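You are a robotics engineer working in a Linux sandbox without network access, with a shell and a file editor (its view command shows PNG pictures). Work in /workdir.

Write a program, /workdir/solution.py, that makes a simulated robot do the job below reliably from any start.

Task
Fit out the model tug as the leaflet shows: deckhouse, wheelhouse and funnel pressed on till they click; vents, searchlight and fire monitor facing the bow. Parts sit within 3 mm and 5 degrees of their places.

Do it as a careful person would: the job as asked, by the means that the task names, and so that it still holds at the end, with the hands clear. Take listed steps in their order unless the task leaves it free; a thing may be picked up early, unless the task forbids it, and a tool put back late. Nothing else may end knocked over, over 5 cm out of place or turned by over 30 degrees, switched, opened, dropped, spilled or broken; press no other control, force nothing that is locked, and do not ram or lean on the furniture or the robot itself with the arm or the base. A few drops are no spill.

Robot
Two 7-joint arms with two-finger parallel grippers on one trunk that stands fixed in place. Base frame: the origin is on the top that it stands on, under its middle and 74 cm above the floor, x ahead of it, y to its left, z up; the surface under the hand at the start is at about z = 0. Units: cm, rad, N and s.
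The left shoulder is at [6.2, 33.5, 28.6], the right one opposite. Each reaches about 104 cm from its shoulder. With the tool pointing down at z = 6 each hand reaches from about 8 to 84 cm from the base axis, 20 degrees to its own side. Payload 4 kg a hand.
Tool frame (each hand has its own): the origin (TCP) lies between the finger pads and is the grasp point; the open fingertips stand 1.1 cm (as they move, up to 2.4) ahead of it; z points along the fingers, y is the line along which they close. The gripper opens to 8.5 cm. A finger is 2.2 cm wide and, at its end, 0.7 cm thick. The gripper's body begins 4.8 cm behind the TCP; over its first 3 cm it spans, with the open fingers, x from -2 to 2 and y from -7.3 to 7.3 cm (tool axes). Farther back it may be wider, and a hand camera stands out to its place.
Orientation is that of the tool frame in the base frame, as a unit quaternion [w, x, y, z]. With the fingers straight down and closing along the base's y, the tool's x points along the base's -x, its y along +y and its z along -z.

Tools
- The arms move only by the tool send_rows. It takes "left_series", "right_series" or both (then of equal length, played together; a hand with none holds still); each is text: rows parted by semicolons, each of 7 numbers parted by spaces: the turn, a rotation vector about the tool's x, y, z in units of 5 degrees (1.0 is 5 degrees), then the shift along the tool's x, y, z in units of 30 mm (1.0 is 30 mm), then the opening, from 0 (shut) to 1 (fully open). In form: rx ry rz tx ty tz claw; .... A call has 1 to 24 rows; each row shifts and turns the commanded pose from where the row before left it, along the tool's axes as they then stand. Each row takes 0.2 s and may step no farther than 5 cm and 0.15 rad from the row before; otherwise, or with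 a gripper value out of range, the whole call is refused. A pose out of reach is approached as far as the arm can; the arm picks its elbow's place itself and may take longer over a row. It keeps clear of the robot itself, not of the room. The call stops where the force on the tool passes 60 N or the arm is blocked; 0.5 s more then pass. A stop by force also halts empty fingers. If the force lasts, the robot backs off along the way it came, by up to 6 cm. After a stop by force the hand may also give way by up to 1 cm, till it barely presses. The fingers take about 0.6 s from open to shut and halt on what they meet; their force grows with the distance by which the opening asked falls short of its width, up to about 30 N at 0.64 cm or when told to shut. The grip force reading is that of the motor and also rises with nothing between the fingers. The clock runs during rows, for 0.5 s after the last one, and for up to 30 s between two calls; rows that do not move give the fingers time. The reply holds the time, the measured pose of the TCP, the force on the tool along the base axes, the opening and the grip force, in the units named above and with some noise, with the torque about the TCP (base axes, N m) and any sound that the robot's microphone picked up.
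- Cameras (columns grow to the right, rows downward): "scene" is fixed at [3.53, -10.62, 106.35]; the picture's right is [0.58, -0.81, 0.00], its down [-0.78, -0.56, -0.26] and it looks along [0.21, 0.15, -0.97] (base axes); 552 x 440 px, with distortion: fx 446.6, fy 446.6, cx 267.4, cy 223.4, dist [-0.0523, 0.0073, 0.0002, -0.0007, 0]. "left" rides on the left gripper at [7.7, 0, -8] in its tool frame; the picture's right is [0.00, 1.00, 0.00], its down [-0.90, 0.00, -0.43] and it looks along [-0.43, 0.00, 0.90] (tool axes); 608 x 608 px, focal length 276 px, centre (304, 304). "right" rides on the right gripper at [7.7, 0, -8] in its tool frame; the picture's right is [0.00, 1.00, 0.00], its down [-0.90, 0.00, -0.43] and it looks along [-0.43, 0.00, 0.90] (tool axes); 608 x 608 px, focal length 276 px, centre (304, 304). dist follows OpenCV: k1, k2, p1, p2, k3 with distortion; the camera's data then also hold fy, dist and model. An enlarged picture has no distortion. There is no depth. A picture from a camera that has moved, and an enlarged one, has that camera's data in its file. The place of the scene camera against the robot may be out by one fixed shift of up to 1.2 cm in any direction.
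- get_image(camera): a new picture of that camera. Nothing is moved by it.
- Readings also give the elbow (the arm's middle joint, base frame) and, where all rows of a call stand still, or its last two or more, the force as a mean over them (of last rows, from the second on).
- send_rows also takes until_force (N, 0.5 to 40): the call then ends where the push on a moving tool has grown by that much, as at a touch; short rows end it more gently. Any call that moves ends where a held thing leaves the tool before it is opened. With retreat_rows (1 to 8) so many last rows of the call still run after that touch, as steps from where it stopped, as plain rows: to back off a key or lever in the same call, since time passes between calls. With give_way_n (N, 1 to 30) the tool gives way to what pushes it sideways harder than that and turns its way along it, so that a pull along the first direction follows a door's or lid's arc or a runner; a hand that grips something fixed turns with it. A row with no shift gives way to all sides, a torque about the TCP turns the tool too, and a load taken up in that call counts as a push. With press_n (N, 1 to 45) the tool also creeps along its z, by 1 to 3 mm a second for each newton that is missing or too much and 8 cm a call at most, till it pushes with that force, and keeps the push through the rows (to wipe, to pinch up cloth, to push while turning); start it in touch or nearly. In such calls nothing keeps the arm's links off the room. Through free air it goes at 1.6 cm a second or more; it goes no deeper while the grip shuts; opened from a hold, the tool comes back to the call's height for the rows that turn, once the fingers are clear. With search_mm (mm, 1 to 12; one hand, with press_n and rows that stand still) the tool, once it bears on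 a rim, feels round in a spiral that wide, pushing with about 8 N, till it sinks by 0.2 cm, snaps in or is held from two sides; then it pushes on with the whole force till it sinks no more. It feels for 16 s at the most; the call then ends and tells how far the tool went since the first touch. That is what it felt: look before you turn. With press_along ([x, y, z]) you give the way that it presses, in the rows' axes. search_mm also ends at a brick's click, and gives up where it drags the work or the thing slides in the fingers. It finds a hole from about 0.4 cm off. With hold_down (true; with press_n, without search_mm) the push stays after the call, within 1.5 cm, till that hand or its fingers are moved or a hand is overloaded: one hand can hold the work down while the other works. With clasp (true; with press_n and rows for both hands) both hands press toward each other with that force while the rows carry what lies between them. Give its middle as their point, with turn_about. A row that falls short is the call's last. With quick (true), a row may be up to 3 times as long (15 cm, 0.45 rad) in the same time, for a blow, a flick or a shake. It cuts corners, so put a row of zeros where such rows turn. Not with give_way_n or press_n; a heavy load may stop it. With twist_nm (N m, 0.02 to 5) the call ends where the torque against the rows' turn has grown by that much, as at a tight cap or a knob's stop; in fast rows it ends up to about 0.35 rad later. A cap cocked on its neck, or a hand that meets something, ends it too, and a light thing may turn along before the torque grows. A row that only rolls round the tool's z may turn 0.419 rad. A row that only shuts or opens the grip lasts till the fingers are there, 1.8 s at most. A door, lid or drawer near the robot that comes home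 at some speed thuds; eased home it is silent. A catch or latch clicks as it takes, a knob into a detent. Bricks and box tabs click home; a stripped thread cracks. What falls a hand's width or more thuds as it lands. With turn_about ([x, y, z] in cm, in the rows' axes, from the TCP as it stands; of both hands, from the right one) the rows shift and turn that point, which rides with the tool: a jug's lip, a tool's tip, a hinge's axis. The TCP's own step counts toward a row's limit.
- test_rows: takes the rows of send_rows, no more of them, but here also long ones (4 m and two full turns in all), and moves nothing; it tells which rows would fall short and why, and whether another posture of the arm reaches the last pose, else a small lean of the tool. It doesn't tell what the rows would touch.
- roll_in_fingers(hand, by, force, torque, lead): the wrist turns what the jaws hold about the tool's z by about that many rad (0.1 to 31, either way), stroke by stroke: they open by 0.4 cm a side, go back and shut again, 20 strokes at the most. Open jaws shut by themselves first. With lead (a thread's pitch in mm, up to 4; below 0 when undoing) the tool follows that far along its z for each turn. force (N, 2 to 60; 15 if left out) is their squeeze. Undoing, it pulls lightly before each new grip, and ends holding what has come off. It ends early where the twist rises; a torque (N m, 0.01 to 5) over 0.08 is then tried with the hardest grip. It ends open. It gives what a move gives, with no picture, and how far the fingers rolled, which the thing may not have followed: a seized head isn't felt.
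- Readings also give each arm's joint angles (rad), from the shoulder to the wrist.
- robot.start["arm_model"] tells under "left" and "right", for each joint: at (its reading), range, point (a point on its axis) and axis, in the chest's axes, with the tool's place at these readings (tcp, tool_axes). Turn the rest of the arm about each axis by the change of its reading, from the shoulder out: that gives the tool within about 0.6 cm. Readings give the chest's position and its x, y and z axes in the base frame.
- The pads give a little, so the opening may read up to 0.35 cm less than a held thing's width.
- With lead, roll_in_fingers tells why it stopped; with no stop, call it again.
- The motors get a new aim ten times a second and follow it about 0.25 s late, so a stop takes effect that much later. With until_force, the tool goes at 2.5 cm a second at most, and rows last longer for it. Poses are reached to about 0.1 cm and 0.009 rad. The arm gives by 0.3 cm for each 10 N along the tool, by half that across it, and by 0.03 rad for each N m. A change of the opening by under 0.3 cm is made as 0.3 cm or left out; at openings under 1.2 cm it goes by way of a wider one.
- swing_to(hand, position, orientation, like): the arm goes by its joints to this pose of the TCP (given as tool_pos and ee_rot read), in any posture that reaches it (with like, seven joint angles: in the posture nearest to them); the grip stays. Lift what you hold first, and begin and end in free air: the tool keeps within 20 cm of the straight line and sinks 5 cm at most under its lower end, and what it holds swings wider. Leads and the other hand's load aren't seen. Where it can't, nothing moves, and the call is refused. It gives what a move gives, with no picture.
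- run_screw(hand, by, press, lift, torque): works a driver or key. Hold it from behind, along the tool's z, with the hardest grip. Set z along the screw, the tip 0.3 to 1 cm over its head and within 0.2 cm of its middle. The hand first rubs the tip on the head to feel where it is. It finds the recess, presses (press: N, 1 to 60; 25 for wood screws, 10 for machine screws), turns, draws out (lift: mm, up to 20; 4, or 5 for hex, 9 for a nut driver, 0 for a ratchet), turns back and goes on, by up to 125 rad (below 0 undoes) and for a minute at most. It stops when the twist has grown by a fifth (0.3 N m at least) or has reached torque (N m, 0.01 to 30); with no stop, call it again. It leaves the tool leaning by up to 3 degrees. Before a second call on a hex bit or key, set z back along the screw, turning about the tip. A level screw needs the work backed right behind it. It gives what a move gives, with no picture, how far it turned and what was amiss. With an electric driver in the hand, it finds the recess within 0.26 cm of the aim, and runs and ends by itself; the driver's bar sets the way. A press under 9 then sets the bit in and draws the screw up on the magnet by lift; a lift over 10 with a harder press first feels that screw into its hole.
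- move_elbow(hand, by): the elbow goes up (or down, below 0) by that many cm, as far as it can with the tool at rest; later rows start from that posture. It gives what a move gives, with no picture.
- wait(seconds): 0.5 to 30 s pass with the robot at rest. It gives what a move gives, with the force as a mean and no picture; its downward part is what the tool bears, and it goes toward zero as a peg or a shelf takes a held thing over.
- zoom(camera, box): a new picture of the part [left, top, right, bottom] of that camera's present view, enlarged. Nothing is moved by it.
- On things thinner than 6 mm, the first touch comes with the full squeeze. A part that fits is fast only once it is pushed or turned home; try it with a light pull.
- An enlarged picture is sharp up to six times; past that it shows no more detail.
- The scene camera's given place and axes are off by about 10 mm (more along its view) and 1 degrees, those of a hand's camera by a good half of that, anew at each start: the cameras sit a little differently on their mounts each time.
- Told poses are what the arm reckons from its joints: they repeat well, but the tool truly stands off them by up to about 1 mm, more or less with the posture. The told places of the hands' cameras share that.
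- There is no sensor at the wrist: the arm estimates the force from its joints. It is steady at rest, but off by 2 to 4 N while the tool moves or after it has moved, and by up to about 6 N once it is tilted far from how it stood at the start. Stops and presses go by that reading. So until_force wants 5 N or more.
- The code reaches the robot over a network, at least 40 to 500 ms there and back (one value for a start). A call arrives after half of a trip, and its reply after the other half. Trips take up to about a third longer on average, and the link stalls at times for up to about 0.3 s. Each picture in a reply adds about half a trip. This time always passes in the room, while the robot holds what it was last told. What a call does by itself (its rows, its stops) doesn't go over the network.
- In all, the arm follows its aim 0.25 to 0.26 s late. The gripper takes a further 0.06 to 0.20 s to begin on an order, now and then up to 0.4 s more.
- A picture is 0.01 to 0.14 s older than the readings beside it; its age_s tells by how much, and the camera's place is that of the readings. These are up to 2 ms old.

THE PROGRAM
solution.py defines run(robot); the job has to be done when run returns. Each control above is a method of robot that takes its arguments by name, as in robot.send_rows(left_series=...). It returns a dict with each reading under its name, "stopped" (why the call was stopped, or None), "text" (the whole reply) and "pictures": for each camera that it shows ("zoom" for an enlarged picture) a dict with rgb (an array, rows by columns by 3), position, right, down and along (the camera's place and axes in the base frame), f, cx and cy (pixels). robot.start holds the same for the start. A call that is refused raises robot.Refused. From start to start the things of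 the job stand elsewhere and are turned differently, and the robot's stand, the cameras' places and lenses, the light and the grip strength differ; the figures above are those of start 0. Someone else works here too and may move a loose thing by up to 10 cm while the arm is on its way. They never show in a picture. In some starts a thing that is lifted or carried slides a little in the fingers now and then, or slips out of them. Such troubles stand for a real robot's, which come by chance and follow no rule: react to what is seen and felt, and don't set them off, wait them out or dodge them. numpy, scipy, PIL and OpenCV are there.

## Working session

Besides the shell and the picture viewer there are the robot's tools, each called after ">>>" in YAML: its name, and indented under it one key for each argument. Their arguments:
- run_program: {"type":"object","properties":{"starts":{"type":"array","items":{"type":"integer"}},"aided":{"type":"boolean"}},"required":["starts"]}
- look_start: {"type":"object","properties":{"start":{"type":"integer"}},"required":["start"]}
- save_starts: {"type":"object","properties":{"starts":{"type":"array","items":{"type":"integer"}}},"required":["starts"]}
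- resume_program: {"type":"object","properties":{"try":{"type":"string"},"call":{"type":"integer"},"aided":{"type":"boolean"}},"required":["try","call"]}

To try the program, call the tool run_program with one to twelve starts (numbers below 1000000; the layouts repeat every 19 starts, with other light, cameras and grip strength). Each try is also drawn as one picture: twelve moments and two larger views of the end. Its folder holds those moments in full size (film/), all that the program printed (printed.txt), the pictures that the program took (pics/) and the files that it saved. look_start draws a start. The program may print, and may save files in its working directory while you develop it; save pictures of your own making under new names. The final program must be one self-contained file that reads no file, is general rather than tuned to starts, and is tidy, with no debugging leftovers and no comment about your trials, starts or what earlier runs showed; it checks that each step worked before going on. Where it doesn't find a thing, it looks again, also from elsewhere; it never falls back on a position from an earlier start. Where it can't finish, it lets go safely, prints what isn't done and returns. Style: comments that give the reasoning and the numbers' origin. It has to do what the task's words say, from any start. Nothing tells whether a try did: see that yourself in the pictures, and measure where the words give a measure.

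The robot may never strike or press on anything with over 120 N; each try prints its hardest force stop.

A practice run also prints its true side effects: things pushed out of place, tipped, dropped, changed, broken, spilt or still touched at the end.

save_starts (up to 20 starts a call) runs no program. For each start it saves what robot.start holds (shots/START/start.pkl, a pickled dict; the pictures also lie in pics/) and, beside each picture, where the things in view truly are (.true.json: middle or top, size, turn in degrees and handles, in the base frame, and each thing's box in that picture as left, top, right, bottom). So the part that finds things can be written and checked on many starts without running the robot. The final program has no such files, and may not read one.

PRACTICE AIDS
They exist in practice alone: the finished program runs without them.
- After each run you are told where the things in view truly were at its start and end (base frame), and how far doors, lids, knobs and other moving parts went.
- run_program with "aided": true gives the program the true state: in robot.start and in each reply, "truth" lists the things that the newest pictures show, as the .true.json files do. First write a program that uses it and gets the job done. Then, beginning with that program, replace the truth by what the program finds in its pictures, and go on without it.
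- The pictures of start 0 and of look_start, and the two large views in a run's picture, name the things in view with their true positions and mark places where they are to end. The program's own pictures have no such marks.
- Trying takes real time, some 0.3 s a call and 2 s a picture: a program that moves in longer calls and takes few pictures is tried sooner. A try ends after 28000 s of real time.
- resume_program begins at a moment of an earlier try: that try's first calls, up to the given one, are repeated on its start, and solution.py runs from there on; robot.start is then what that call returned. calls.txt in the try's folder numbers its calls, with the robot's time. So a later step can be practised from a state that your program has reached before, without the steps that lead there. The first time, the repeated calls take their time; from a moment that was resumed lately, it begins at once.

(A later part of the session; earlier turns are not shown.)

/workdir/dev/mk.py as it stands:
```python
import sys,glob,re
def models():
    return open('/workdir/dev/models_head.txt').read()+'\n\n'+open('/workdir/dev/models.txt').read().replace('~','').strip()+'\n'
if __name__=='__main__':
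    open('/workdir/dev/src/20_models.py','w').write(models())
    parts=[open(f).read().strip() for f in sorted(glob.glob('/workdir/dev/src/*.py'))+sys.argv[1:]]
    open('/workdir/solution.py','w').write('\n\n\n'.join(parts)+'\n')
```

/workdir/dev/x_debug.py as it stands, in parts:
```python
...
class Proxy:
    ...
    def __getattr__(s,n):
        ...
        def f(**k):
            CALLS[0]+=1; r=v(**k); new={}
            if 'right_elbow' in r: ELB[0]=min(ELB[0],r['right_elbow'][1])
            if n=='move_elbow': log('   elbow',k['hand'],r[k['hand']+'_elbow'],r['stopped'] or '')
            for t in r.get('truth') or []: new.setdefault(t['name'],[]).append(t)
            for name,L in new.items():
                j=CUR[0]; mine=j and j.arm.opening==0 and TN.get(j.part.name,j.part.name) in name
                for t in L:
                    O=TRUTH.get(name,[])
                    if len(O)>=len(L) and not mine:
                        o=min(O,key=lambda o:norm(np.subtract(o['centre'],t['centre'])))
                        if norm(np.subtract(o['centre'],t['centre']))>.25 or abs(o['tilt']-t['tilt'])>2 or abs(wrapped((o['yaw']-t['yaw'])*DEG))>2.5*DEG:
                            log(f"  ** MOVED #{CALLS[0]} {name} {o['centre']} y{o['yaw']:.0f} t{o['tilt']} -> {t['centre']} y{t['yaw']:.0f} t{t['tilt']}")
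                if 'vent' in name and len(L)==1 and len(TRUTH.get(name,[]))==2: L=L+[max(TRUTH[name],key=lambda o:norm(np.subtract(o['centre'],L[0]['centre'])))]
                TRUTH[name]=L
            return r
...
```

>>> run_program:
  starts: [190,191,192,193,194,195,196,197,198,199,200,201]
  aided: true

```text
start 190: the program ran to its end; ended at 31 s after 5 calls; force stops 0; side effects: none; picture: runs/013_start190/film.png
truly, at the start (base frame, cm): tug hull on its plinth middle [22.8, 0.5, 3.8], turned 6.0 degrees; wheelhouse roof middle [36.4, -39.3, 1.8], turned 180.0 degrees; brass searchlight middle [18.3, -19.1, 1.2], turned 98.0 degrees; red fire monitor middle [37.8, -20.0, 2.2], turned 83.0 degrees; yellow mast middle [31.9, -19.3, 5.0], turned 76.0 degrees; cowl vent middle [28.5, 36.7, 2.5], turned -46.0 degrees; cowl vent middle [18.9, 31.2, 2.5], turned -27.0 degrees; green anchor windlass middle [15.8, -24.0, 0.9], turned 14.0 degrees; blue towing winch middle [33.2, 12.4, 1.2], turned -101.0 degrees; orange lifeboat middle [39.6, 15.7, 1.5], turned 13.0 degrees; flagstaff middle [23.6, 21.1, 3.6], turned -90.0 degrees; white deckhouse middle [37.7, 27.9, 2.5], turned 77.0 degrees; brown wheelhouse middle [26.3, -36.3, 2.4], turned -136.0 degrees; yellow funnel middle [22.1, 25.6, 3.2], turned -102.0 degrees; tug leaflet middle [57.4, -6.0, 13.3], turned -92.0 degrees; deckhouse board middle [29.8, 27.0, 0.8], turned -90.0 degrees
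truly, at the end (base frame, cm): tug hull on its plinth middle [22.8, 0.5, 3.8], turned 6.0 degrees; wheelhouse roof middle [36.4, -39.3, 1.8], turned 180.0 degrees; brass searchlight middle [18.3, -19.1, 1.2], turned 98.0 degrees; red fire monitor middle [37.8, -20.0, 2.2], turned 83.0 degrees; yellow mast middle [31.9, -19.3, 5.0], turned 76.0 degrees; cowl vent middle [28.5, 36.7, 2.5], turned -46.0 degrees; cowl vent middle [18.9, 31.2, 2.5], turned -27.0 degrees; green anchor windlass middle [15.8, -24.0, 0.9], turned 14.0 degrees; blue towing winch middle [33.2, 12.4, 1.2], turned -101.0 degrees; orange lifeboat middle [39.6, 15.7, 1.5], turned 13.0 degrees; flagstaff middle [23.6, 21.1, 3.6], turned -90.0 degrees; white deckhouse middle [37.7, 27.9, 2.5], turned 77.0 degrees; brown wheelhouse middle [26.3, -36.3, 2.4], turned -136.0 degrees; yellow funnel middle [22.1, 25.6, 3.2], turned -102.0 degrees; blue t-shirt middle [30.9, 55.1, 3.9], its own corners (two of the hem, then the upper outer ends) [[22.8, 55.6, 0.6], [30.4, 57.4, 0.5], [32.5, 45.3, 0.5], [24.8, 62.4, 0.7]], the middle of its top edge [40.1, 49.9, 0.6], 17% lying open; wheelhouse board middle [29.8, -30.0, 0.8], turned -90.0 degrees
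           ~~~~~~~~~~~~^^^^^^^^^^^^^^^^
  File "solution.py", line 1004, in reaches
    return "fall short" not in self.robot.test_rows(**self.series(poses))["text"]
                               ~~~~~~~~~~~~~~~~~~~~^^^^^^^^^^^^^^^^^^^^^^
  File "solution.py", line 2100, in f
    if norm(np.subtract(o['centre'],t['centre']))>.25 or abs(o['tilt']-t['tilt'])>2 or abs(wrapped((o['yaw']-t['yaw'])*DEG))>2.5*DEG:
                                                             ~^^^^^^^^
KeyError: 'tilt'

29s real, elbow -32

start 191: the program ran to its end; ended at 30 s after 5 calls; force stops 0; side effects: none; picture: runs/013_start191/film.png
truly, at the start (base frame, cm): tug hull on its plinth middle [28.8, -1.7, 3.8], turned -78.0 degrees; wheelhouse roof middle [30.1, -38.0, 1.8], turned -144.0 degrees; brass searchlight middle [23.0, -27.1, 1.2], turned -131.0 degrees; red fire monitor middle [38.0, -29.7, 2.2], turned -24.0 degrees; yellow mast middle [23.2, -22.2, 5.0], turned 72.0 degrees; cowl vent middle [46.7, 34.0, 2.5], turned -144.0 degrees; cowl vent middle [23.0, 29.5, 1.6], turned -38.0 degrees; green anchor windlass middle [44.7, -31.6, 1.9], turned -127.0 degrees; blue towing winch middle [33.6, 18.3, 2.3], turned -36.0 degrees; orange lifeboat middle [29.6, 27.8, 2.0], turned -91.0 degrees; flagstaff middle [29.5, 21.9, 3.6], turned -91.0 degrees; white deckhouse middle [42.9, 24.4, 2.5], turned 72.0 degrees; brown wheelhouse middle [32.7, -26.3, 2.4], turned -40.0 degrees; yellow funnel middle [21.9, 20.6, 1.3], turned -95.0 degrees; tug leaflet middle [59.5, -9.4, 13.3], turned -85.0 degrees; deckhouse board middle [35.8, 27.7, 0.8], turned -91.0 degrees
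truly, at the end (base frame, cm): tug hull on its plinth middle [28.8, -1.7, 3.8], turned -78.0 degrees; wheelhouse roof middle [30.1, -38.0, 1.8], turned -144.0 degrees; brass searchlight middle [23.0, -27.1, 1.2], turned -131.0 degrees; red fire monitor middle [38.0, -29.7, 2.2], turned -24.0 degrees; yellow mast middle [23.2, -22.2, 5.0], turned 72.0 degrees; cowl vent middle [46.7, 34.0, 2.5], turned -144.0 degrees; cowl vent middle [23.0, 29.5, 1.6], turned -38.0 degrees; green anchor windlass middle [44.7, -31.6, 1.9], turned -127.0 degrees; blue towing winch middle [33.6, 18.3, 2.3], turned -36.0 degrees; orange lifeboat middle [29.6, 27.8, 2.0], turned -91.0 degrees; flagstaff middle [29.5, 21.9, 3.6], turned -91.0 degrees; white deckhouse middle [42.9, 24.4, 2.5], turned 72.0 degrees; brown wheelhouse middle [32.7, -26.3, 2.4], turned -40.0 degrees; yellow funnel middle [21.9, 20.6, 1.3], turned -95.0 degrees; blue t-shirt middle [35.9, 55.1, 3.9], its own corners (two of the hem, then the upper outer ends) [[27.8, 55.6, 0.6], [35.4, 57.4, 0.5], [37.5, 45.3, 0.5], [29.8, 62.4, 0.7]], the middle of its top edge [45.1, 49.8, 0.6], 17% lying open; wheelhouse board middle [35.4, -29.5, 0.8], turned -90.0 degrees
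           ~~~~~~~~~~~~^^^^^^^^^^^^^^^^
  File "solution.py", line 1004, in reaches
    return "fall short" not in self.robot.test_rows(**self.series(poses))["text"]
                               ~~~~~~~~~~~~~~~~~~~~^^^^^^^^^^^^^^^^^^^^^^
  File "solution.py", line 2100, in f
    if norm(np.subtract(o['centre'],t['centre']))>.25 or abs(o['tilt']-t['tilt'])>2 or abs(wrapped((o['yaw']-t['yaw'])*DEG))>2.5*DEG:
                                                             ~^^^^^^^^
KeyError: 'tilt'

28s real, elbow -32

start 192: the program ran to its end; ended at 30 s after 5 calls; force stops 0; side effects: none; picture: runs/013_start192/film.png
truly, at the start (base frame, cm): tug hull on its plinth middle [30.7, -0.8, 3.8], turned 60.0 degrees; wheelhouse roof middle [39.4, -40.6, 1.6], turned -178.0 degrees; brass searchlight middle [33.8, -36.4, 2.1], turned 8.0 degrees; red fire monitor middle [31.6, -32.7, 2.2], turned 42.0 degrees; yellow mast middle [34.0, -21.5, 5.9], turned -32.0 degrees; cowl vent middle [24.0, 36.9, 2.5], turned 71.0 degrees; cowl vent middle [23.1, 15.3, 0.6], turned 160.0 degrees; green anchor windlass middle [22.9, -30.1, 1.6], turned -108.0 degrees; blue towing winch middle [28.0, 33.7, 2.3], turned -89.0 degrees; orange lifeboat middle [28.1, 27.5, 2.0], turned -89.0 degrees; flagstaff middle [28.1, 21.6, 3.6], turned -89.0 degrees; white deckhouse middle [46.4, 30.1, 2.3], turned 59.0 degrees; brown wheelhouse middle [41.1, -22.4, 2.4], turned -54.0 degrees; yellow funnel middle [34.7, 23.7, 3.2], turned 9.0 degrees; deckhouse board middle [34.3, 27.6, 0.8], turned -89.0 degrees; tug leaflet middle [61.4, -4.7, 13.3], turned -85.0 degrees
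truly, at the end (base frame, cm): tug hull on its plinth middle [30.7, -0.8, 3.8], turned 60.0 degrees; wheelhouse roof middle [39.4, -40.6, 1.6], turned -178.0 degrees; brass searchlight middle [33.8, -36.4, 2.1], turned 8.0 degrees; red fire monitor middle [31.6, -32.7, 2.2], turned 42.0 degrees; yellow mast middle [34.0, -21.5, 5.9], turned -32.0 degrees; cowl vent middle [24.0, 36.9, 2.5], turned 71.0 degrees; cowl vent middle [23.1, 15.3, 0.6], turned 160.0 degrees; green anchor windlass middle [22.9, -30.1, 1.6], turned -108.0 degrees; blue towing winch middle [28.0, 33.7, 2.3], turned -89.0 degrees; orange lifeboat middle [28.1, 27.5, 2.0], turned -89.0 degrees; flagstaff middle [28.1, 21.6, 3.6], turned -89.0 degrees; white deckhouse middle [46.4, 30.1, 2.3], turned 59.0 degrees; brown wheelhouse middle [41.1, -22.4, 2.4], turned -54.0 degrees; yellow funnel middle [34.7, 23.7, 3.2], turned 9.0 degrees; blue t-shirt middle [35.9, 55.1, 3.9], its own corners (two of the hem, then the upper outer ends) [[27.8, 55.6, 0.6], [35.4, 57.4, 0.5], [37.5, 45.3, 0.5], [29.8, 62.4, 0.7]], the middle of its top edge [45.1, 49.9, 0.6], 17% lying open; wheelhouse board middle [34.8, -30.0, 0.8], turned -90.0 degrees
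           ~~~~~~~~~~~~^^^^^^^^^^^^^^^^
  File "solution.py", line 1004, in reaches
    return "fall short" not in self.robot.test_rows(**self.series(poses))["text"]
                               ~~~~~~~~~~~~~~~~~~~~^^^^^^^^^^^^^^^^^^^^^^
  File "solution.py", line 2100, in f
    if norm(np.subtract(o['centre'],t['centre']))>.25 or abs(o['tilt']-t['tilt'])>2 or abs(wrapped((o['yaw']-t['yaw'])*DEG))>2.5*DEG:
                                                             ~^^^^^^^^
KeyError: 'tilt'

31s real, elbow -45

start 193: the program ran to its end; ended at 213 s after 114 calls; force stops 0; side effects: none; picture: runs/013_start193/film.png
truly, at the start (base frame, cm): tug hull on its plinth middle [31.3, 4.2, 3.8], turned -170.0 degrees; wheelhouse roof middle [23.5, -13.5, 1.8], turned -156.0 degrees; brass searchlight middle [31.5, -17.0, 2.1], turned -178.0 degrees; red fire monitor middle [32.2, -29.4, 2.2], turned 38.0 degrees; yellow mast middle [36.9, -9.2, 5.0], turned -73.0 degrees; cowl vent middle [22.1, 37.3, 0.6], turned 27.0 degrees; cowl vent middle [32.4, 31.9, 2.5], turned 118.0 degrees; green anchor windlass middle [38.5, -30.6, 1.7], turned 47.0 degrees; blue towing winch middle [27.5, 33.1, 2.3], turned 150.0 degrees; orange lifeboat middle [33.5, 36.0, 2.0], turned 88.0 degrees; flagstaff middle [28.9, 28.3, 3.6], turned -84.0 degrees; white deckhouse middle [41.5, 35.5, 2.5], turned -84.0 degrees; brown wheelhouse middle [36.3, -16.6, 2.4], turned -153.0 degrees; yellow funnel middle [45.3, 26.4, 3.2], turned -178.0 degrees; wheelhouse board middle [34.8, -20.0, 0.8], turned -90.0 degrees; tug leaflet middle [60.4, 12.2, 13.3], turned -91.0 degrees
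truly, at the end (base frame, cm): tug hull on its plinth middle [31.3, 4.2, 3.8], turned -170.0 degrees; wheelhouse roof middle [23.5, -13.5, 1.8], turned -156.0 degrees; brass searchlight middle [31.5, -17.0, 2.1], turned -178.0 degrees; red fire monitor middle [32.2, -29.4, 2.2], turned 38.0 degrees; yellow mast middle [36.9, -9.2, 5.0], turned -73.0 degrees; cowl vent middle [22.1, 37.3, 0.6], turned 27.0 degrees; cowl vent middle [32.4, 31.9, 2.5], turned 118.0 degrees; green anchor windlass middle [38.5, -30.6, 1.7], turned 47.0 degrees; blue towing winch middle [27.5, 33.1, 2.3], turned 150.0 degrees; orange lifeboat middle [33.5, 36.0, 2.0], turned 88.0 degrees; flagstaff middle [28.9, 28.3, 3.6], turned -84.0 degrees; white deckhouse middle [41.5, 35.5, 2.5], turned -84.0 degrees; brown wheelhouse middle [36.3, -16.6, 2.4], turned -153.0 degrees; yellow funnel middle [45.3, 26.4, 3.2], turned -178.0 degrees; deckhouse board middle [34.5, 34.8, 0.8], turned -84.0 degrees; blue t-shirt middle [35.9, 65.1, 3.9], its own corners (two of the hem, then the upper outer ends) [[27.8, 65.6, 0.6], [35.4, 67.4, 0.5], [37.5, 55.3, 0.5], [29.8, 72.4, 0.7]], the middle of its top edge [45.1, 59.8, 0.6], 17% lying open

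  File "solution.py", line 1066, in look
    tiles = [self.robot.zoom(camera=self.side, box=[left, top, left + side, top + side])["pictures"]["zoom"]
             ~~~~~~~~~~~~~~~^^^^^^^^^^^^^^^^^^^^^^^^^^^^^^^^^^^^^^^^^^^^^^^^^^^^^^^^^^^^
  File "solution.py", line 2100, in f
    if norm(np.subtract(o['centre'],t['centre']))>.25 or abs(o['tilt']-t['tilt'])>2 or abs(wrapped((o['yaw']-t['yaw'])*DEG))>2.5*DEG:
                                                             ~^^^^^^^^
KeyError: 'tilt'

275s real, elbow -36

start 194: the program ran to its end; ended at 30 s after 7 calls; force stops 0; side effects: none; picture: runs/013_start194/film.png
truly, at the start (base frame, cm): tug hull on its plinth middle [29.0, 3.7, 3.8], turned -119.0 degrees; wheelhouse roof middle [35.0, -22.7, 1.8], turned -92.0 degrees; brass searchlight middle [19.6, -23.9, 2.1], turned 11.0 degrees; red fire monitor middle [27.9, -30.5, 2.2], turned -141.0 degrees; yellow mast middle [38.2, -17.5, 5.9], turned -95.0 degrees; cowl vent middle [32.2, 22.4, 2.5], turned 9.0 degrees; cowl vent middle [17.9, 38.6, 1.6], turned 176.0 degrees; green anchor windlass middle [25.6, -24.4, 1.9], turned -101.0 degrees; blue towing winch middle [21.8, 38.6, 2.3], turned -166.0 degrees; orange lifeboat middle [28.8, 34.5, 2.0], turned -173.0 degrees; flagstaff middle [23.6, 26.1, 3.6], turned -90.0 degrees; white deckhouse middle [39.6, 37.2, 2.5], turned -123.0 degrees; brown wheelhouse middle [26.4, -35.6, 2.4], turned -101.0 degrees; yellow funnel middle [15.6, 26.9, 1.3], turned 74.0 degrees; tug leaflet middle [55.5, -1.0, 13.3], turned -92.0 degrees; deckhouse board middle [29.8, 32.0, 0.8], turned -90.0 degrees
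truly, at the end (base frame, cm): tug hull on its plinth middle [29.0, 3.7, 3.8], turned -119.0 degrees; wheelhouse roof middle [35.0, -22.7, 1.8], turned -92.0 degrees; brass searchlight middle [19.6, -23.9, 2.1], turned 11.0 degrees; red fire monitor middle [27.9, -30.5, 2.2], turned -141.0 degrees; yellow mast middle [38.2, -17.5, 5.9], turned -95.0 degrees; cowl vent middle [32.2, 22.4, 2.5], turned 9.0 degrees; cowl vent middle [17.9, 38.6, 1.6], turned 176.0 degrees; green anchor windlass middle [25.6, -24.4, 1.9], turned -101.0 degrees; blue towing winch middle [21.8, 38.6, 2.3], turned -166.0 degrees; orange lifeboat middle [28.8, 34.5, 2.0], turned -173.0 degrees; flagstaff middle [23.6, 26.1, 3.6], turned -90.0 degrees; white deckhouse middle [39.6, 37.2, 2.5], turned -123.0 degrees; brown wheelhouse middle [26.4, -35.6, 2.4], turned -101.0 degrees; yellow funnel middle [15.6, 26.9, 1.3], turned 74.0 degrees; deckhouse board middle [29.8, 32.0, 0.8], turned -90.0 degrees; blue t-shirt middle [30.9, 60.1, 3.9], its own corners (two of the hem, then the upper outer ends) [[22.8, 60.6, 0.6], [30.4, 62.4, 0.5], [32.5, 50.3, 0.5], [24.8, 67.4, 0.7]], the middle of its top edge [40.1, 54.8, 0.6], 17% lying open

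  File "solution.py", line 1066, in look
    tiles = [self.robot.zoom(camera=self.side, box=[left, top, left + side, top + side])["pictures"]["zoom"]
             ~~~~~~~~~~~~~~~^^^^^^^^^^^^^^^^^^^^^^^^^^^^^^^^^^^^^^^^^^^^^^^^^^^^^^^^^^^^
  File "solution.py", line 2100, in f
    if norm(np.subtract(o['centre'],t['centre']))>.25 or abs(o['tilt']-t['tilt'])>2 or abs(wrapped((o['yaw']-t['yaw'])*DEG))>2.5*DEG:
                                                             ~^^^^^^^^
KeyError: 'tilt'

30s real, elbow -33

start 195: the program ran to its end; ended at 31 s after 5 calls; force stops 0; side effects: none; picture: runs/013_start195/film.png
truly, at the start (base frame, cm): tug hull on its plinth middle [29.9, 1.2, 3.8], turned -9.0 degrees; wheelhouse roof middle [46.1, -40.1, 1.6], turned 94.0 degrees; brass searchlight middle [45.0, -29.8, 2.1], turned 58.0 degrees; red fire monitor middle [30.7, -33.9, 2.2], turned -20.0 degrees; yellow mast middle [38.4, -47.0, 0.5], turned -41.0 degrees; cowl vent middle [21.6, 17.7, 0.6], turned -175.0 degrees; cowl vent middle [40.7, 36.5, 2.5], turned -44.0 degrees; green anchor windlass middle [27.4, -26.1, 1.9], turned 13.0 degrees; blue towing winch middle [30.1, 34.7, 2.3], turned 73.0 degrees; orange lifeboat middle [36.1, 25.0, 2.0], turned 12.0 degrees; flagstaff middle [28.6, 21.1, 3.6], turned -90.0 degrees; white deckhouse middle [41.8, 17.2, 2.5], turned -91.0 degrees; brown wheelhouse middle [43.3, -24.5, 2.4], turned -19.0 degrees; yellow funnel middle [48.8, 35.8, 1.3], turned -80.0 degrees; tug leaflet middle [59.7, 7.6, 13.3], turned -95.0 degrees; deckhouse board middle [34.8, 27.0, 0.8], turned -90.0 degrees
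truly, at the end (base frame, cm): tug hull on its plinth middle [29.9, 1.2, 3.8], turned -9.0 degrees; wheelhouse roof middle [46.1, -40.1, 1.6], turned 94.0 degrees; brass searchlight middle [45.0, -29.8, 2.1], turned 58.0 degrees; red fire monitor middle [30.7, -33.9, 2.2], turned -20.0 degrees; yellow mast middle [38.4, -47.0, 0.5], turned -41.0 degrees; cowl vent middle [21.6, 17.7, 0.6], turned -175.0 degrees; cowl vent middle [40.7, 36.5, 2.5], turned -44.0 degrees; green anchor windlass middle [27.4, -26.1, 1.9], turned 13.0 degrees; blue towing winch middle [30.1, 34.7, 2.3], turned 73.0 degrees; orange lifeboat middle [36.1, 25.0, 2.0], turned 12.0 degrees; flagstaff middle [28.6, 21.1, 3.6], turned -90.0 degrees; white deckhouse middle [41.8, 17.2, 2.5], turned -91.0 degrees; brown wheelhouse middle [43.3, -24.5, 2.4], turned -19.0 degrees; yellow funnel middle [48.8, 35.8, 1.3], turned -80.0 degrees; blue t-shirt middle [35.9, 55.1, 3.9], its own corners (two of the hem, then the upper outer ends) [[27.8, 55.6, 0.6], [35.4, 57.4, 0.5], [37.5, 45.3, 0.5], [29.8, 62.4, 0.7]], the middle of its top edge [45.1, 49.8, 0.6], 17% lying open; wheelhouse board middle [34.4, -29.8, 0.8], turned -91.0 degrees
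           ~~~~~~~~~~~~^^^^^^^^^^^^^^^^
  File "solution.py", line 1004, in reaches
    return "fall short" not in self.robot.test_rows(**self.series(poses))["text"]
                               ~~~~~~~~~~~~~~~~~~~~^^^^^^^^^^^^^^^^^^^^^^
  File "solution.py", line 2100, in f
    if norm(np.subtract(o['centre'],t['centre']))>.25 or abs(o['tilt']-t['tilt'])>2 or abs(wrapped((o['yaw']-t['yaw'])*DEG))>2.5*DEG:
                                                             ~^^^^^^^^
KeyError: 'tilt'

29s real, elbow -34

start 196: the program ran to its end; ended at 30 s after 5 calls; force stops 0; side effects: none; picture: runs/013_start196/film.png
truly, at the start (base frame, cm): tug hull on its plinth middle [24.9, 1.1, 3.8], turned 27.0 degrees; wheelhouse roof middle [43.0, -40.7, 1.6], turned 162.0 degrees; brass searchlight middle [38.7, -32.8, 2.1], turned -73.0 degrees; red fire monitor middle [42.8, -29.3, 2.2], turned 90.0 degrees; yellow mast middle [29.7, -38.5, 5.9], turned 157.0 degrees; cowl vent middle [36.0, 23.9, 2.5], turned 25.0 degrees; cowl vent middle [29.4, 17.0, 2.5], turned 102.0 degrees; green anchor windlass middle [34.3, -40.8, 1.6], turned -19.0 degrees; blue towing winch middle [24.4, 29.9, 2.3], turned 167.0 degrees; orange lifeboat middle [25.8, 22.9, 2.0], turned 0.0 degrees; flagstaff middle [29.3, 20.8, 3.6], turned -86.0 degrees; white deckhouse middle [42.0, 27.6, 2.5], turned -86.0 degrees; brown wheelhouse middle [27.2, -25.4, 2.4], turned -88.0 degrees; yellow funnel middle [25.4, 35.6, 3.2], turned -83.0 degrees; tug leaflet middle [61.3, 0.8, 13.3], turned -90.0 degrees; deckhouse board middle [35.1, 27.1, 0.8], turned -86.0 degrees
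truly, at the end (base frame, cm): tug hull on its plinth middle [24.9, 1.1, 3.8], turned 27.0 degrees; wheelhouse roof middle [43.0, -40.7, 1.6], turned 162.0 degrees; brass searchlight middle [38.7, -32.8, 2.1], turned -73.0 degrees; red fire monitor middle [42.8, -29.3, 2.2], turned 90.0 degrees; yellow mast middle [29.7, -38.5, 5.9], turned 157.0 degrees; cowl vent middle [36.0, 23.9, 2.5], turned 25.0 degrees; cowl vent middle [29.4, 17.0, 2.5], turned 102.0 degrees; green anchor windlass middle [34.3, -40.8, 1.6], turned -19.0 degrees; blue towing winch middle [24.4, 29.9, 2.3], turned 167.0 degrees; orange lifeboat middle [25.8, 22.9, 2.0], turned 0.0 degrees; flagstaff middle [29.3, 20.8, 3.6], turned -86.0 degrees; white deckhouse middle [42.0, 27.6, 2.5], turned -86.0 degrees; brown wheelhouse middle [27.2, -25.4, 2.4], turned -88.0 degrees; yellow funnel middle [25.4, 35.6, 3.2], turned -83.0 degrees; blue t-shirt middle [35.9, 55.1, 3.9], its own corners (two of the hem, then the upper outer ends) [[27.8, 55.6, 0.6], [35.4, 57.4, 0.5], [37.5, 45.3, 0.5], [29.8, 62.4, 0.7]], the middle of its top edge [45.1, 49.9, 0.6], 17% lying open; wheelhouse board middle [34.8, -30.0, 0.8], turned -90.0 degrees
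           ~~~~~~~~~~~~^^^^^^^^^^^^^^^^
  File "solution.py", line 1004, in reaches
    return "fall short" not in self.robot.test_rows(**self.series(poses))["text"]
                               ~~~~~~~~~~~~~~~~~~~~^^^^^^^^^^^^^^^^^^^^^^
  File "solution.py", line 2100, in f
    if norm(np.subtract(o['centre'],t['centre']))>.25 or abs(o['tilt']-t['tilt'])>2 or abs(wrapped((o['yaw']-t['yaw'])*DEG))>2.5*DEG:
                                                             ~^^^^^^^^
KeyError: 'tilt'

29s real, elbow -49

start 197: the program ran to its end; ended at 36 s after 7 calls; force stops 0; side effects: none; picture: runs/013_start197/film.png
truly, at the start (base frame, cm): tug hull on its plinth middle [28.0, 4.5, 3.8], turned -173.0 degrees; wheelhouse roof middle [42.7, -33.5, 1.8], turned 69.0 degrees; brass searchlight middle [48.0, -15.1, 0.6], turned -123.0 degrees; red fire monitor middle [31.3, -31.3, 2.2], turned 1.0 degrees; yellow mast middle [33.8, -21.7, 5.9], turned 89.0 degrees; cowl vent middle [35.6, 25.2, 2.5], turned 136.0 degrees; cowl vent middle [31.2, 23.2, 2.5], turned -90.0 degrees; green anchor windlass middle [25.4, -25.0, 1.9], turned -113.0 degrees; blue towing winch middle [43.4, 40.2, 2.3], turned 120.0 degrees; orange lifeboat middle [23.8, 37.0, 2.0], turned 144.0 degrees; flagstaff middle [27.5, 25.2, 3.6], turned -92.0 degrees; white deckhouse middle [40.9, 30.8, 2.5], turned -92.0 degrees; brown wheelhouse middle [40.9, -18.5, 2.4], turned -147.0 degrees; yellow funnel middle [23.1, 28.4, 3.2], turned -160.0 degrees; tug leaflet middle [59.8, 10.4, 13.3], turned -88.0 degrees; deckhouse board middle [33.9, 30.9, 0.8], turned -92.0 degrees
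truly, at the end (base frame, cm): tug hull on its plinth middle [28.0, 4.5, 3.8], turned -173.0 degrees; wheelhouse roof middle [42.7, -33.5, 1.8], turned 69.0 degrees; brass searchlight middle [48.0, -15.1, 0.6], turned -123.0 degrees; red fire monitor middle [31.3, -31.3, 2.2], turned 1.0 degrees; yellow mast middle [33.8, -21.7, 5.9], turned 89.0 degrees; cowl vent middle [35.6, 25.2, 2.5], turned 136.0 degrees; cowl vent middle [31.2, 23.2, 2.5], turned -90.0 degrees; green anchor windlass middle [25.4, -25.0, 1.9], turned -113.0 degrees; blue towing winch middle [43.4, 40.2, 2.3], turned 120.0 degrees; orange lifeboat middle [23.8, 37.0, 2.0], turned 144.0 degrees; flagstaff middle [27.5, 25.2, 3.6], turned -92.0 degrees; white deckhouse middle [40.9, 30.8, 2.5], turned -92.0 degrees; brown wheelhouse middle [40.9, -18.5, 2.4], turned -147.0 degrees; yellow funnel middle [23.1, 28.4, 3.2], turned -160.0 degrees; deckhouse board middle [33.9, 30.9, 0.8], turned -92.0 degrees; blue t-shirt middle [35.9, 60.1, 3.9], its own corners (two of the hem, then the upper outer ends) [[27.8, 60.6, 0.6], [35.4, 62.4, 0.5], [37.5, 50.3, 0.5], [29.8, 67.4, 0.7]], the middle of its top edge [45.1, 54.8, 0.6], 17% lying open

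  File "solution.py", line 1066, in look
    tiles = [self.robot.zoom(camera=self.side, box=[left, top, left + side, top + side])["pictures"]["zoom"]
             ~~~~~~~~~~~~~~~^^^^^^^^^^^^^^^^^^^^^^^^^^^^^^^^^^^^^^^^^^^^^^^^^^^^^^^^^^^^
  File "solution.py", line 2100, in f
    if norm(np.subtract(o['centre'],t['centre']))>.25 or abs(o['tilt']-t['tilt'])>2 or abs(wrapped((o['yaw']-t['yaw'])*DEG))>2.5*DEG:
                                                             ~^^^^^^^^
KeyError: 'tilt'

35s real, elbow -33

start 198: the program ran to its end; ended at 34 s after 7 calls; force stops 0; side effects: none; picture: runs/013_start198/film.png
truly, at the start (base frame, cm): tug hull on its plinth middle [29.0, 2.1, 3.8], turned -179.0 degrees; wheelhouse roof middle [46.4, -27.6, 1.7], turned 52.0 degrees; brass searchlight middle [39.0, -32.3, 2.1], turned 12.0 degrees; red fire monitor middle [21.6, -20.2, 0.4], turned -87.0 degrees; yellow mast middle [34.3, -21.2, 5.9], turned -75.0 degrees; cowl vent middle [37.0, 36.1, 2.5], turned -23.0 degrees; cowl vent middle [42.4, 20.3, 0.6], turned 15.0 degrees; green anchor windlass middle [34.5, -33.2, 1.9], turned 27.0 degrees; blue towing winch middle [22.9, 26.1, 2.0], turned 94.0 degrees; orange lifeboat middle [24.3, 40.5, 2.0], turned 109.0 degrees; flagstaff middle [28.6, 26.1, 3.6], turned -90.0 degrees; white deckhouse middle [46.0, 30.4, 2.5], turned 17.0 degrees; brown wheelhouse middle [42.4, -17.1, 2.4], turned 51.0 degrees; yellow funnel middle [25.0, 33.0, 3.2], turned -130.0 degrees; tug leaflet middle [59.9, -0.4, 13.3], turned -86.0 degrees; wheelhouse board middle [34.8, -25.0, 0.8], turned -90.0 degrees
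truly, at the end (base frame, cm): tug hull on its plinth middle [29.0, 2.1, 3.8], turned -179.0 degrees; wheelhouse roof middle [46.4, -27.6, 1.7], turned 52.0 degrees; brass searchlight middle [39.0, -32.3, 2.1], turned 12.0 degrees; red fire monitor middle [21.6, -20.2, 0.4], turned -87.0 degrees; yellow mast middle [34.3, -21.2, 5.9], turned -75.0 degrees; cowl vent middle [37.0, 36.1, 2.5], turned -23.0 degrees; cowl vent middle [42.4, 20.3, 0.6], turned 15.0 degrees; green anchor windlass middle [34.5, -33.2, 1.9], turned 27.0 degrees; blue towing winch middle [22.9, 26.1, 2.0], turned 94.0 degrees; orange lifeboat middle [24.3, 40.5, 2.0], turned 109.0 degrees; flagstaff middle [28.6, 26.1, 3.6], turned -90.0 degrees; white deckhouse middle [46.0, 30.4, 2.5], turned 17.0 degrees; brown wheelhouse middle [42.4, -17.1, 2.4], turned 51.0 degrees; yellow funnel middle [25.0, 33.0, 3.2], turned -130.0 degrees; deckhouse board middle [34.8, 32.0, 0.8], turned -90.0 degrees; blue t-shirt middle [35.9, 60.1, 3.9], its own corners (two of the hem, then the upper outer ends) [[27.8, 60.6, 0.6], [35.4, 62.4, 0.5], [37.5, 50.3, 0.5], [29.8, 67.4, 0.7]], the middle of its top edge [45.1, 54.9, 0.6], 17% lying open

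  File "solution.py", line 1066, in look
    tiles = [self.robot.zoom(camera=self.side, box=[left, top, left + side, top + side])["pictures"]["zoom"]
             ~~~~~~~~~~~~~~~^^^^^^^^^^^^^^^^^^^^^^^^^^^^^^^^^^^^^^^^^^^^^^^^^^^^^^^^^^^^
  File "solution.py", line 2100, in f
    if norm(np.subtract(o['centre'],t['centre']))>.25 or abs(o['tilt']-t['tilt'])>2 or abs(wrapped((o['yaw']-t['yaw'])*DEG))>2.5*DEG:
                                                             ~^^^^^^^^
KeyError: 'tilt'

30s real, elbow -33

start 199: the program ran to its end; ended at 31 s after 5 calls; force stops 0; side effects: none; picture: runs/013_start199/film.png
truly, at the start (base frame, cm): tug hull on its plinth middle [29.6, -5.0, 3.8], turned 145.0 degrees; wheelhouse roof middle [26.9, -29.2, 1.8], turned -171.0 degrees; brass searchlight middle [30.2, -39.7, 2.1], turned -67.0 degrees; red fire monitor middle [44.7, -32.7, 2.2], turned 107.0 degrees; yellow mast middle [40.1, -33.9, 5.9], turned -32.0 degrees; cowl vent middle [36.4, 29.0, 2.5], turned -177.0 degrees; cowl vent middle [23.4, 26.4, 2.5], turned -153.0 degrees; green anchor windlass middle [30.3, -35.1, 1.9], turned 26.0 degrees; blue towing winch middle [23.8, 17.2, 2.3], turned 56.0 degrees; orange lifeboat middle [29.6, 32.9, 2.0], turned -152.0 degrees; flagstaff middle [28.3, 20.7, 3.6], turned -88.0 degrees; white deckhouse middle [41.2, 17.3, 2.5], turned -85.0 degrees; brown wheelhouse middle [38.3, -40.2, 2.4], turned 101.0 degrees; yellow funnel middle [43.0, 30.9, 3.2], turned 39.0 degrees; wheelhouse board middle [34.8, -31.5, 0.8], turned -89.0 degrees; tug leaflet middle [61.5, 5.4, 13.3], turned -91.0 degrees
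truly, at the end (base frame, cm): tug hull on its plinth middle [29.6, -5.0, 3.8], turned 145.0 degrees; wheelhouse roof middle [26.9, -29.2, 1.8], turned -171.0 degrees; brass searchlight middle [30.2, -39.7, 2.1], turned -67.0 degrees; red fire monitor middle [44.7, -32.7, 2.2], turned 107.0 degrees; yellow mast middle [40.1, -33.9, 5.9], turned -32.0 degrees; cowl vent middle [36.4, 29.0, 2.5], turned -177.0 degrees; cowl vent middle [23.4, 26.4, 2.5], turned -153.0 degrees; green anchor windlass middle [30.3, -35.1, 1.9], turned 26.0 degrees; blue towing winch middle [23.8, 17.2, 2.3], turned 56.0 degrees; orange lifeboat middle [29.6, 32.9, 2.0], turned -152.0 degrees; flagstaff middle [28.3, 20.7, 3.6], turned -88.0 degrees; white deckhouse middle [41.2, 17.3, 2.5], turned -85.0 degrees; brown wheelhouse middle [38.3, -40.2, 2.4], turned 101.0 degrees; yellow funnel middle [43.0, 30.9, 3.2], turned 39.0 degrees; blue t-shirt middle [35.9, 55.1, 3.9], its own corners (two of the hem, then the upper outer ends) [[27.8, 55.6, 0.6], [35.4, 57.4, 0.5], [37.5, 45.3, 0.5], [29.8, 62.4, 0.7]], the middle of its top edge [45.1, 49.9, 0.6], 17% lying open; wheelhouse board middle [34.8, -31.5, 0.8], turned -89.0 degrees
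           ~~~~~~~~~~~~^^^^^^^^^^^^^^^^
  File "solution.py", line 1004, in reaches
    return "fall short" not in self.robot.test_rows(**self.series(poses))["text"]
                               ~~~~~~~~~~~~~~~~~~~~^^^^^^^^^^^^^^^^^^^^^^
  File "solution.py", line 2100, in f
    if norm(np.subtract(o['centre'],t['centre']))>.25 or abs(o['tilt']-t['tilt'])>2 or abs(wrapped((o['yaw']-t['yaw'])*DEG))>2.5*DEG:
                                                             ~^^^^^^^^
KeyError: 'tilt'

30s real, elbow -46

start 200: the program ran to its end; ended at 207 s after 113 calls; force stops 0; side effects: none; picture: runs/013_start200/film.png
truly, at the start (base frame, cm): tug hull on its plinth middle [29.1, 8.5, 3.8], turned 72.0 degrees; wheelhouse roof middle [40.5, -28.9, 1.8], turned -49.0 degrees; brass searchlight middle [33.1, -28.9, 2.1], turned -154.0 degrees; red fire monitor middle [25.8, -23.2, 2.2], turned 173.0 degrees; yellow mast middle [29.2, -29.6, 5.9], turned 152.0 degrees; cowl vent middle [29.8, 34.3, 2.5], turned 85.0 degrees; cowl vent middle [26.2, 28.0, 2.5], turned 25.0 degrees; green anchor windlass middle [23.3, -17.2, 1.9], turned 170.0 degrees; blue towing winch middle [23.5, 45.0, 2.3], turned -76.0 degrees; orange lifeboat middle [20.6, 36.8, 2.0], turned -127.0 degrees; flagstaff middle [21.1, 31.5, 3.6], turned -93.0 degrees; white deckhouse middle [38.1, 35.0, 2.5], turned -6.0 degrees; brown wheelhouse middle [41.7, -21.1, 2.1], turned 87.0 degrees; yellow funnel middle [35.8, 46.1, 3.2], turned 70.0 degrees; tug leaflet middle [56.8, 5.0, 13.3], turned -91.0 degrees; deckhouse board middle [27.6, 37.1, 0.8], turned -93.0 degrees
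truly, at the end (base frame, cm): tug hull on its plinth middle [29.1, 8.5, 3.8], turned 72.0 degrees; wheelhouse roof middle [40.5, -28.9, 1.8], turned -49.0 degrees; brass searchlight middle [33.1, -28.9, 2.1], turned -154.0 degrees; red fire monitor middle [25.8, -23.2, 2.2], turned 173.0 degrees; yellow mast middle [29.2, -29.6, 5.9], turned 152.0 degrees; cowl vent middle [29.8, 34.3, 2.5], turned 85.0 degrees; cowl vent middle [26.2, 28.0, 2.5], turned 25.0 degrees; green anchor windlass middle [23.3, -17.2, 1.9], turned 170.0 degrees; blue towing winch middle [23.5, 45.0, 2.3], turned -76.0 degrees; orange lifeboat middle [20.6, 36.8, 2.0], turned -127.0 degrees; flagstaff middle [21.1, 31.5, 3.6], turned -93.0 degrees; white deckhouse middle [38.1, 35.0, 2.5], turned -6.0 degrees; brown wheelhouse middle [41.7, -21.1, 2.1], turned 87.0 degrees; yellow funnel middle [35.8, 46.1, 3.2], turned 70.0 degrees; deckhouse board middle [27.6, 37.1, 0.8], turned -93.0 degrees; blue t-shirt middle [30.9, 65.1, 3.9], its own corners (two of the hem, then the upper outer ends) [[22.8, 65.6, 0.6], [30.4, 67.4, 0.5], [32.5, 55.3, 0.5], [24.8, 72.4, 0.7]], the middle of its top edge [40.1, 59.8, 0.6], 17% lying open

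  File "solution.py", line 1066, in look
    tiles = [self.robot.zoom(camera=self.side, box=[left, top, left + side, top + side])["pictures"]["zoom"]
             ~~~~~~~~~~~~~~~^^^^^^^^^^^^^^^^^^^^^^^^^^^^^^^^^^^^^^^^^^^^^^^^^^^^^^^^^^^^
  File "solution.py", line 2100, in f
    if norm(np.subtract(o['centre'],t['centre']))>.25 or abs(o['tilt']-t['tilt'])>2 or abs(wrapped((o['yaw']-t['yaw'])*DEG))>2.5*DEG:
                                                             ~^^^^^^^^
KeyError: 'tilt'

279s real, elbow -38

start 201: the program ran to its end; ended at 30 s after 5 calls; force stops 0; side effects: none; picture: runs/013_start201/film.png
truly, at the start (base frame, cm): tug hull on its plinth middle [26.5, 3.2, 3.8], turned -174.0 degrees; wheelhouse roof middle [41.4, -37.3, 1.8], turned -33.0 degrees; brass searchlight middle [32.6, -38.1, 2.1], turned -177.0 degrees; red fire monitor middle [35.9, -28.4, 2.2], turned 97.0 degrees; yellow mast middle [41.3, -27.4, 5.9], turned -12.0 degrees; cowl vent middle [23.0, 24.5, 1.6], turned 65.0 degrees; cowl vent middle [29.0, 33.2, 2.5], turned 173.0 degrees; green anchor windlass middle [23.4, -25.6, 1.9], turned 93.0 degrees; blue towing winch middle [22.3, 36.6, 1.8], turned 167.0 degrees; orange lifeboat middle [35.0, 25.8, 2.0], turned 67.0 degrees; flagstaff middle [28.6, 21.1, 3.6], turned -90.0 degrees; white deckhouse middle [42.9, 21.3, 2.5], turned -85.0 degrees; brown wheelhouse middle [39.3, -19.6, 2.4], turned -22.0 degrees; yellow funnel middle [35.0, 33.2, 3.2], turned -90.0 degrees; tug leaflet middle [62.7, -5.0, 13.3], turned -91.0 degrees; deckhouse board middle [34.8, 27.0, 0.8], turned -90.0 degrees
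truly, at the end (base frame, cm): tug hull on its plinth middle [26.5, 3.2, 3.8], turned -174.0 degrees; wheelhouse roof middle [41.4, -37.3, 1.8], turned -33.0 degrees; brass searchlight middle [32.6, -38.1, 2.1], turned -177.0 degrees; red fire monitor middle [35.9, -28.4, 2.2], turned 97.0 degrees; yellow mast middle [41.3, -27.4, 5.9], turned -12.0 degrees; cowl vent middle [23.0, 24.5, 1.6], turned 65.0 degrees; cowl vent middle [29.0, 33.2, 2.5], turned 173.0 degrees; green anchor windlass middle [23.4, -25.6, 1.9], turned 93.0 degrees; blue towing winch middle [22.3, 36.6, 1.8], turned 167.0 degrees; orange lifeboat middle [35.0, 25.8, 2.0], turned 67.0 degrees; flagstaff middle [28.6, 21.1, 3.6], turned -90.0 degrees; white deckhouse middle [42.9, 21.3, 2.5], turned -85.0 degrees; brown wheelhouse middle [39.3, -19.6, 2.4], turned -22.0 degrees; yellow funnel middle [35.0, 33.2, 3.2], turned -90.0 degrees; blue t-shirt middle [35.9, 55.1, 3.9], its own corners (two of the hem, then the upper outer ends) [[27.8, 55.6, 0.6], [35.4, 57.4, 0.5], [37.5, 45.3, 0.5], [29.8, 62.4, 0.7]], the middle of its top edge [45.1, 49.9, 0.6], 17% lying open; wheelhouse board middle [31.5, -28.3, 0.8], turned -99.0 degrees
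           ~~~~~~~~~~~~^^^^^^^^^^^^^^^^
  File "solution.py", line 1004, in reaches
    return "fall short" not in self.robot.test_rows(**self.series(poses))["text"]
                               ~~~~~~~~~~~~~~~~~~~~^^^^^^^^^^^^^^^^^^^^^^
  File "solution.py", line 2100, in f
    if norm(np.subtract(o['centre'],t['centre']))>.25 or abs(o['tilt']-t['tilt'])>2 or abs(wrapped((o['yaw']-t['yaw'])*DEG))>2.5*DEG:
                                                             ~^^^^^^^^
KeyError: 'tilt'

26s real, elbow -32
```

```bash
cd /workdir/dev; sed -i "s/for t in r.get('truth') or \[\]: new/for t in [t for t in r.get('truth') or [] if 'tilt' in t and 'yaw' in t]: new/" x_debug.py; python3 mk.py x_debug.py; cat ../runs/013_start193/log.txt | head -32 | cut -c1-200; rm -rf ../runs/013_*
```

```text
  SWING right [-0.241, -0.105, -0.447, 1.946, -0.049, 1.286, 2.953] [-0.25 -0.11 -0.    1.92 -0.    1.33 -1.32]
  SWING left [1.937, -0.55, 0.972, 1.817, 0.454, 1.646, 2.136] [-0.25 -0.11  0.    1.92  0.    1.33 -1.32]
   elbow right [11.68, -14.19, 65.8] 
   elbow right [13.0, -13.99, 65.5] 
  get_bearings hull v[0, 1, 2, 3] 47:69/96/70 c=[31.14  4.26  3.84] t0 y-170 TRUE d=[ 0.2 -0.1 -0. ] t0 y-170
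  get_bearings hull v[6] 71:63/96/99 c=[31.14  4.26  3.84] t0 y-170 TRUE d=[ 0.2 -0.1 -0. ] t0 y-170
  found wheelhouse v[0, 1, 2, 3] -3:71/46/100 low 0.79 c=[ 36.24 -16.49   2.33] t1 y-153 TRUE d=[ 0.1 -0.1  0.1] t0 y-153
  found roof v[0, 1, 2, 3] 11:78/96/100 low 0.10 c=[ 23.44 -13.39   1.79] t19 y-156 TRUE d=[ 0.1 -0.1  0. ] t18 y-156
  found windlass v[0, 1, 2, 3] 6:48/85/100 low 0.01 c=[ 38.4  -30.61   1.71] t29 y46 TRUE d=[ 0.1  0.  -0. ] t28 y47
  found mast v[0, 1, 2, 3] 6:64/70/100 low 0.00 c=[36.82 -9.12  5.01] t0 y-73 TRUE d=[ 0.1 -0.1 -0. ] t0 y-73
  found searchlight v[0, 1, 2, 3] 2:58/81/100 low 0.92 c=[ 31.38 -16.94   2.16] t1 y-177 TRUE d=[ 0.1 -0.1 -0.1] t0 y-178
  found fire monitor v[0, 1, 2, 3] 3:63/92/100 low 0.85 c=[ 32.17 -29.31   2.12] t1 y37 TRUE d=[ 0.  -0.1  0.1] t0 y38
   elbow right [0.69, -36.39, 70.19] 
   elbow left [11.41, 20.02, 68.19] 
   elbow left [13.62, 21.01, 68.19] 
  get_bearings hull v[7, 8, 9, 10] 68:66/94/100 c=[31.32  4.21  3.84] t0 y-170 TRUE d=[-0. -0. -0.] t0 y-170
  get_bearings hull v[13] 75:66/96/99 c=[31.32  4.21  3.84] t0 y-170 TRUE d=[-0. -0. -0.] t0 y-170
  found deckhouse v[7, 8, 9, 10] 27:63/94/100 low 0.93 c=[41.46 35.56  2.64] t2 y-84 TRUE d=[ 0.  -0.1 -0.1] t0 y-84
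  found winch v[7, 8, 9, 10] 8:59/85/100 low 0.87 c=[27.55 33.14  2.31] t1 y150 TRUE d=[-0.1 -0.  -0. ] t0 y150
  found funnel v[7, 8, 9, 10] 10:68/71/100 low 1.01 c=[45.35 26.46  3.28] t0 y65 TRUE d=[-0.  -0.1 -0.1] t0 y-178
  found lifeboat v[7, 8, 9, 10] 9:77/91/100 low 0.91 c=[33.49 36.07  1.94] t1 y-92 TRUE d=[ 0.  -0.1  0.1] t0 y88
  found port vent v[7, 8, 9, 10] 2:50/85/100 low -0.05 c=[22.08 37.34  0.58] t90 y28 TRUE d=[ 0. -0.  0.] t89 y27
  found starboard vent v[7, 8, 9, 10] 1:44/89/100 low 0.96 c=[32.45 31.99  2.58] t2 y118 TRUE d=[-0.  -0.1 -0.1] t0 y118
  found flagstaff v[7, 8, 9, 10] 3:59/81/100 low 0.94 c=[28.95 28.34  3.68] t0 y-84 TRUE d=[-0.1 -0.  -0.1] t0 y-84
Traceback (most recent call last):
  File "solution.py", line 2119, in _
    old(P)
    ~~~^^^
  File "solution.py", line 1978, in run
    fit_out(robot, scout)
    ~~~~~~~^^^^^^^^^^^^^^
  File "solution.py", line 1967, in fit_out
```

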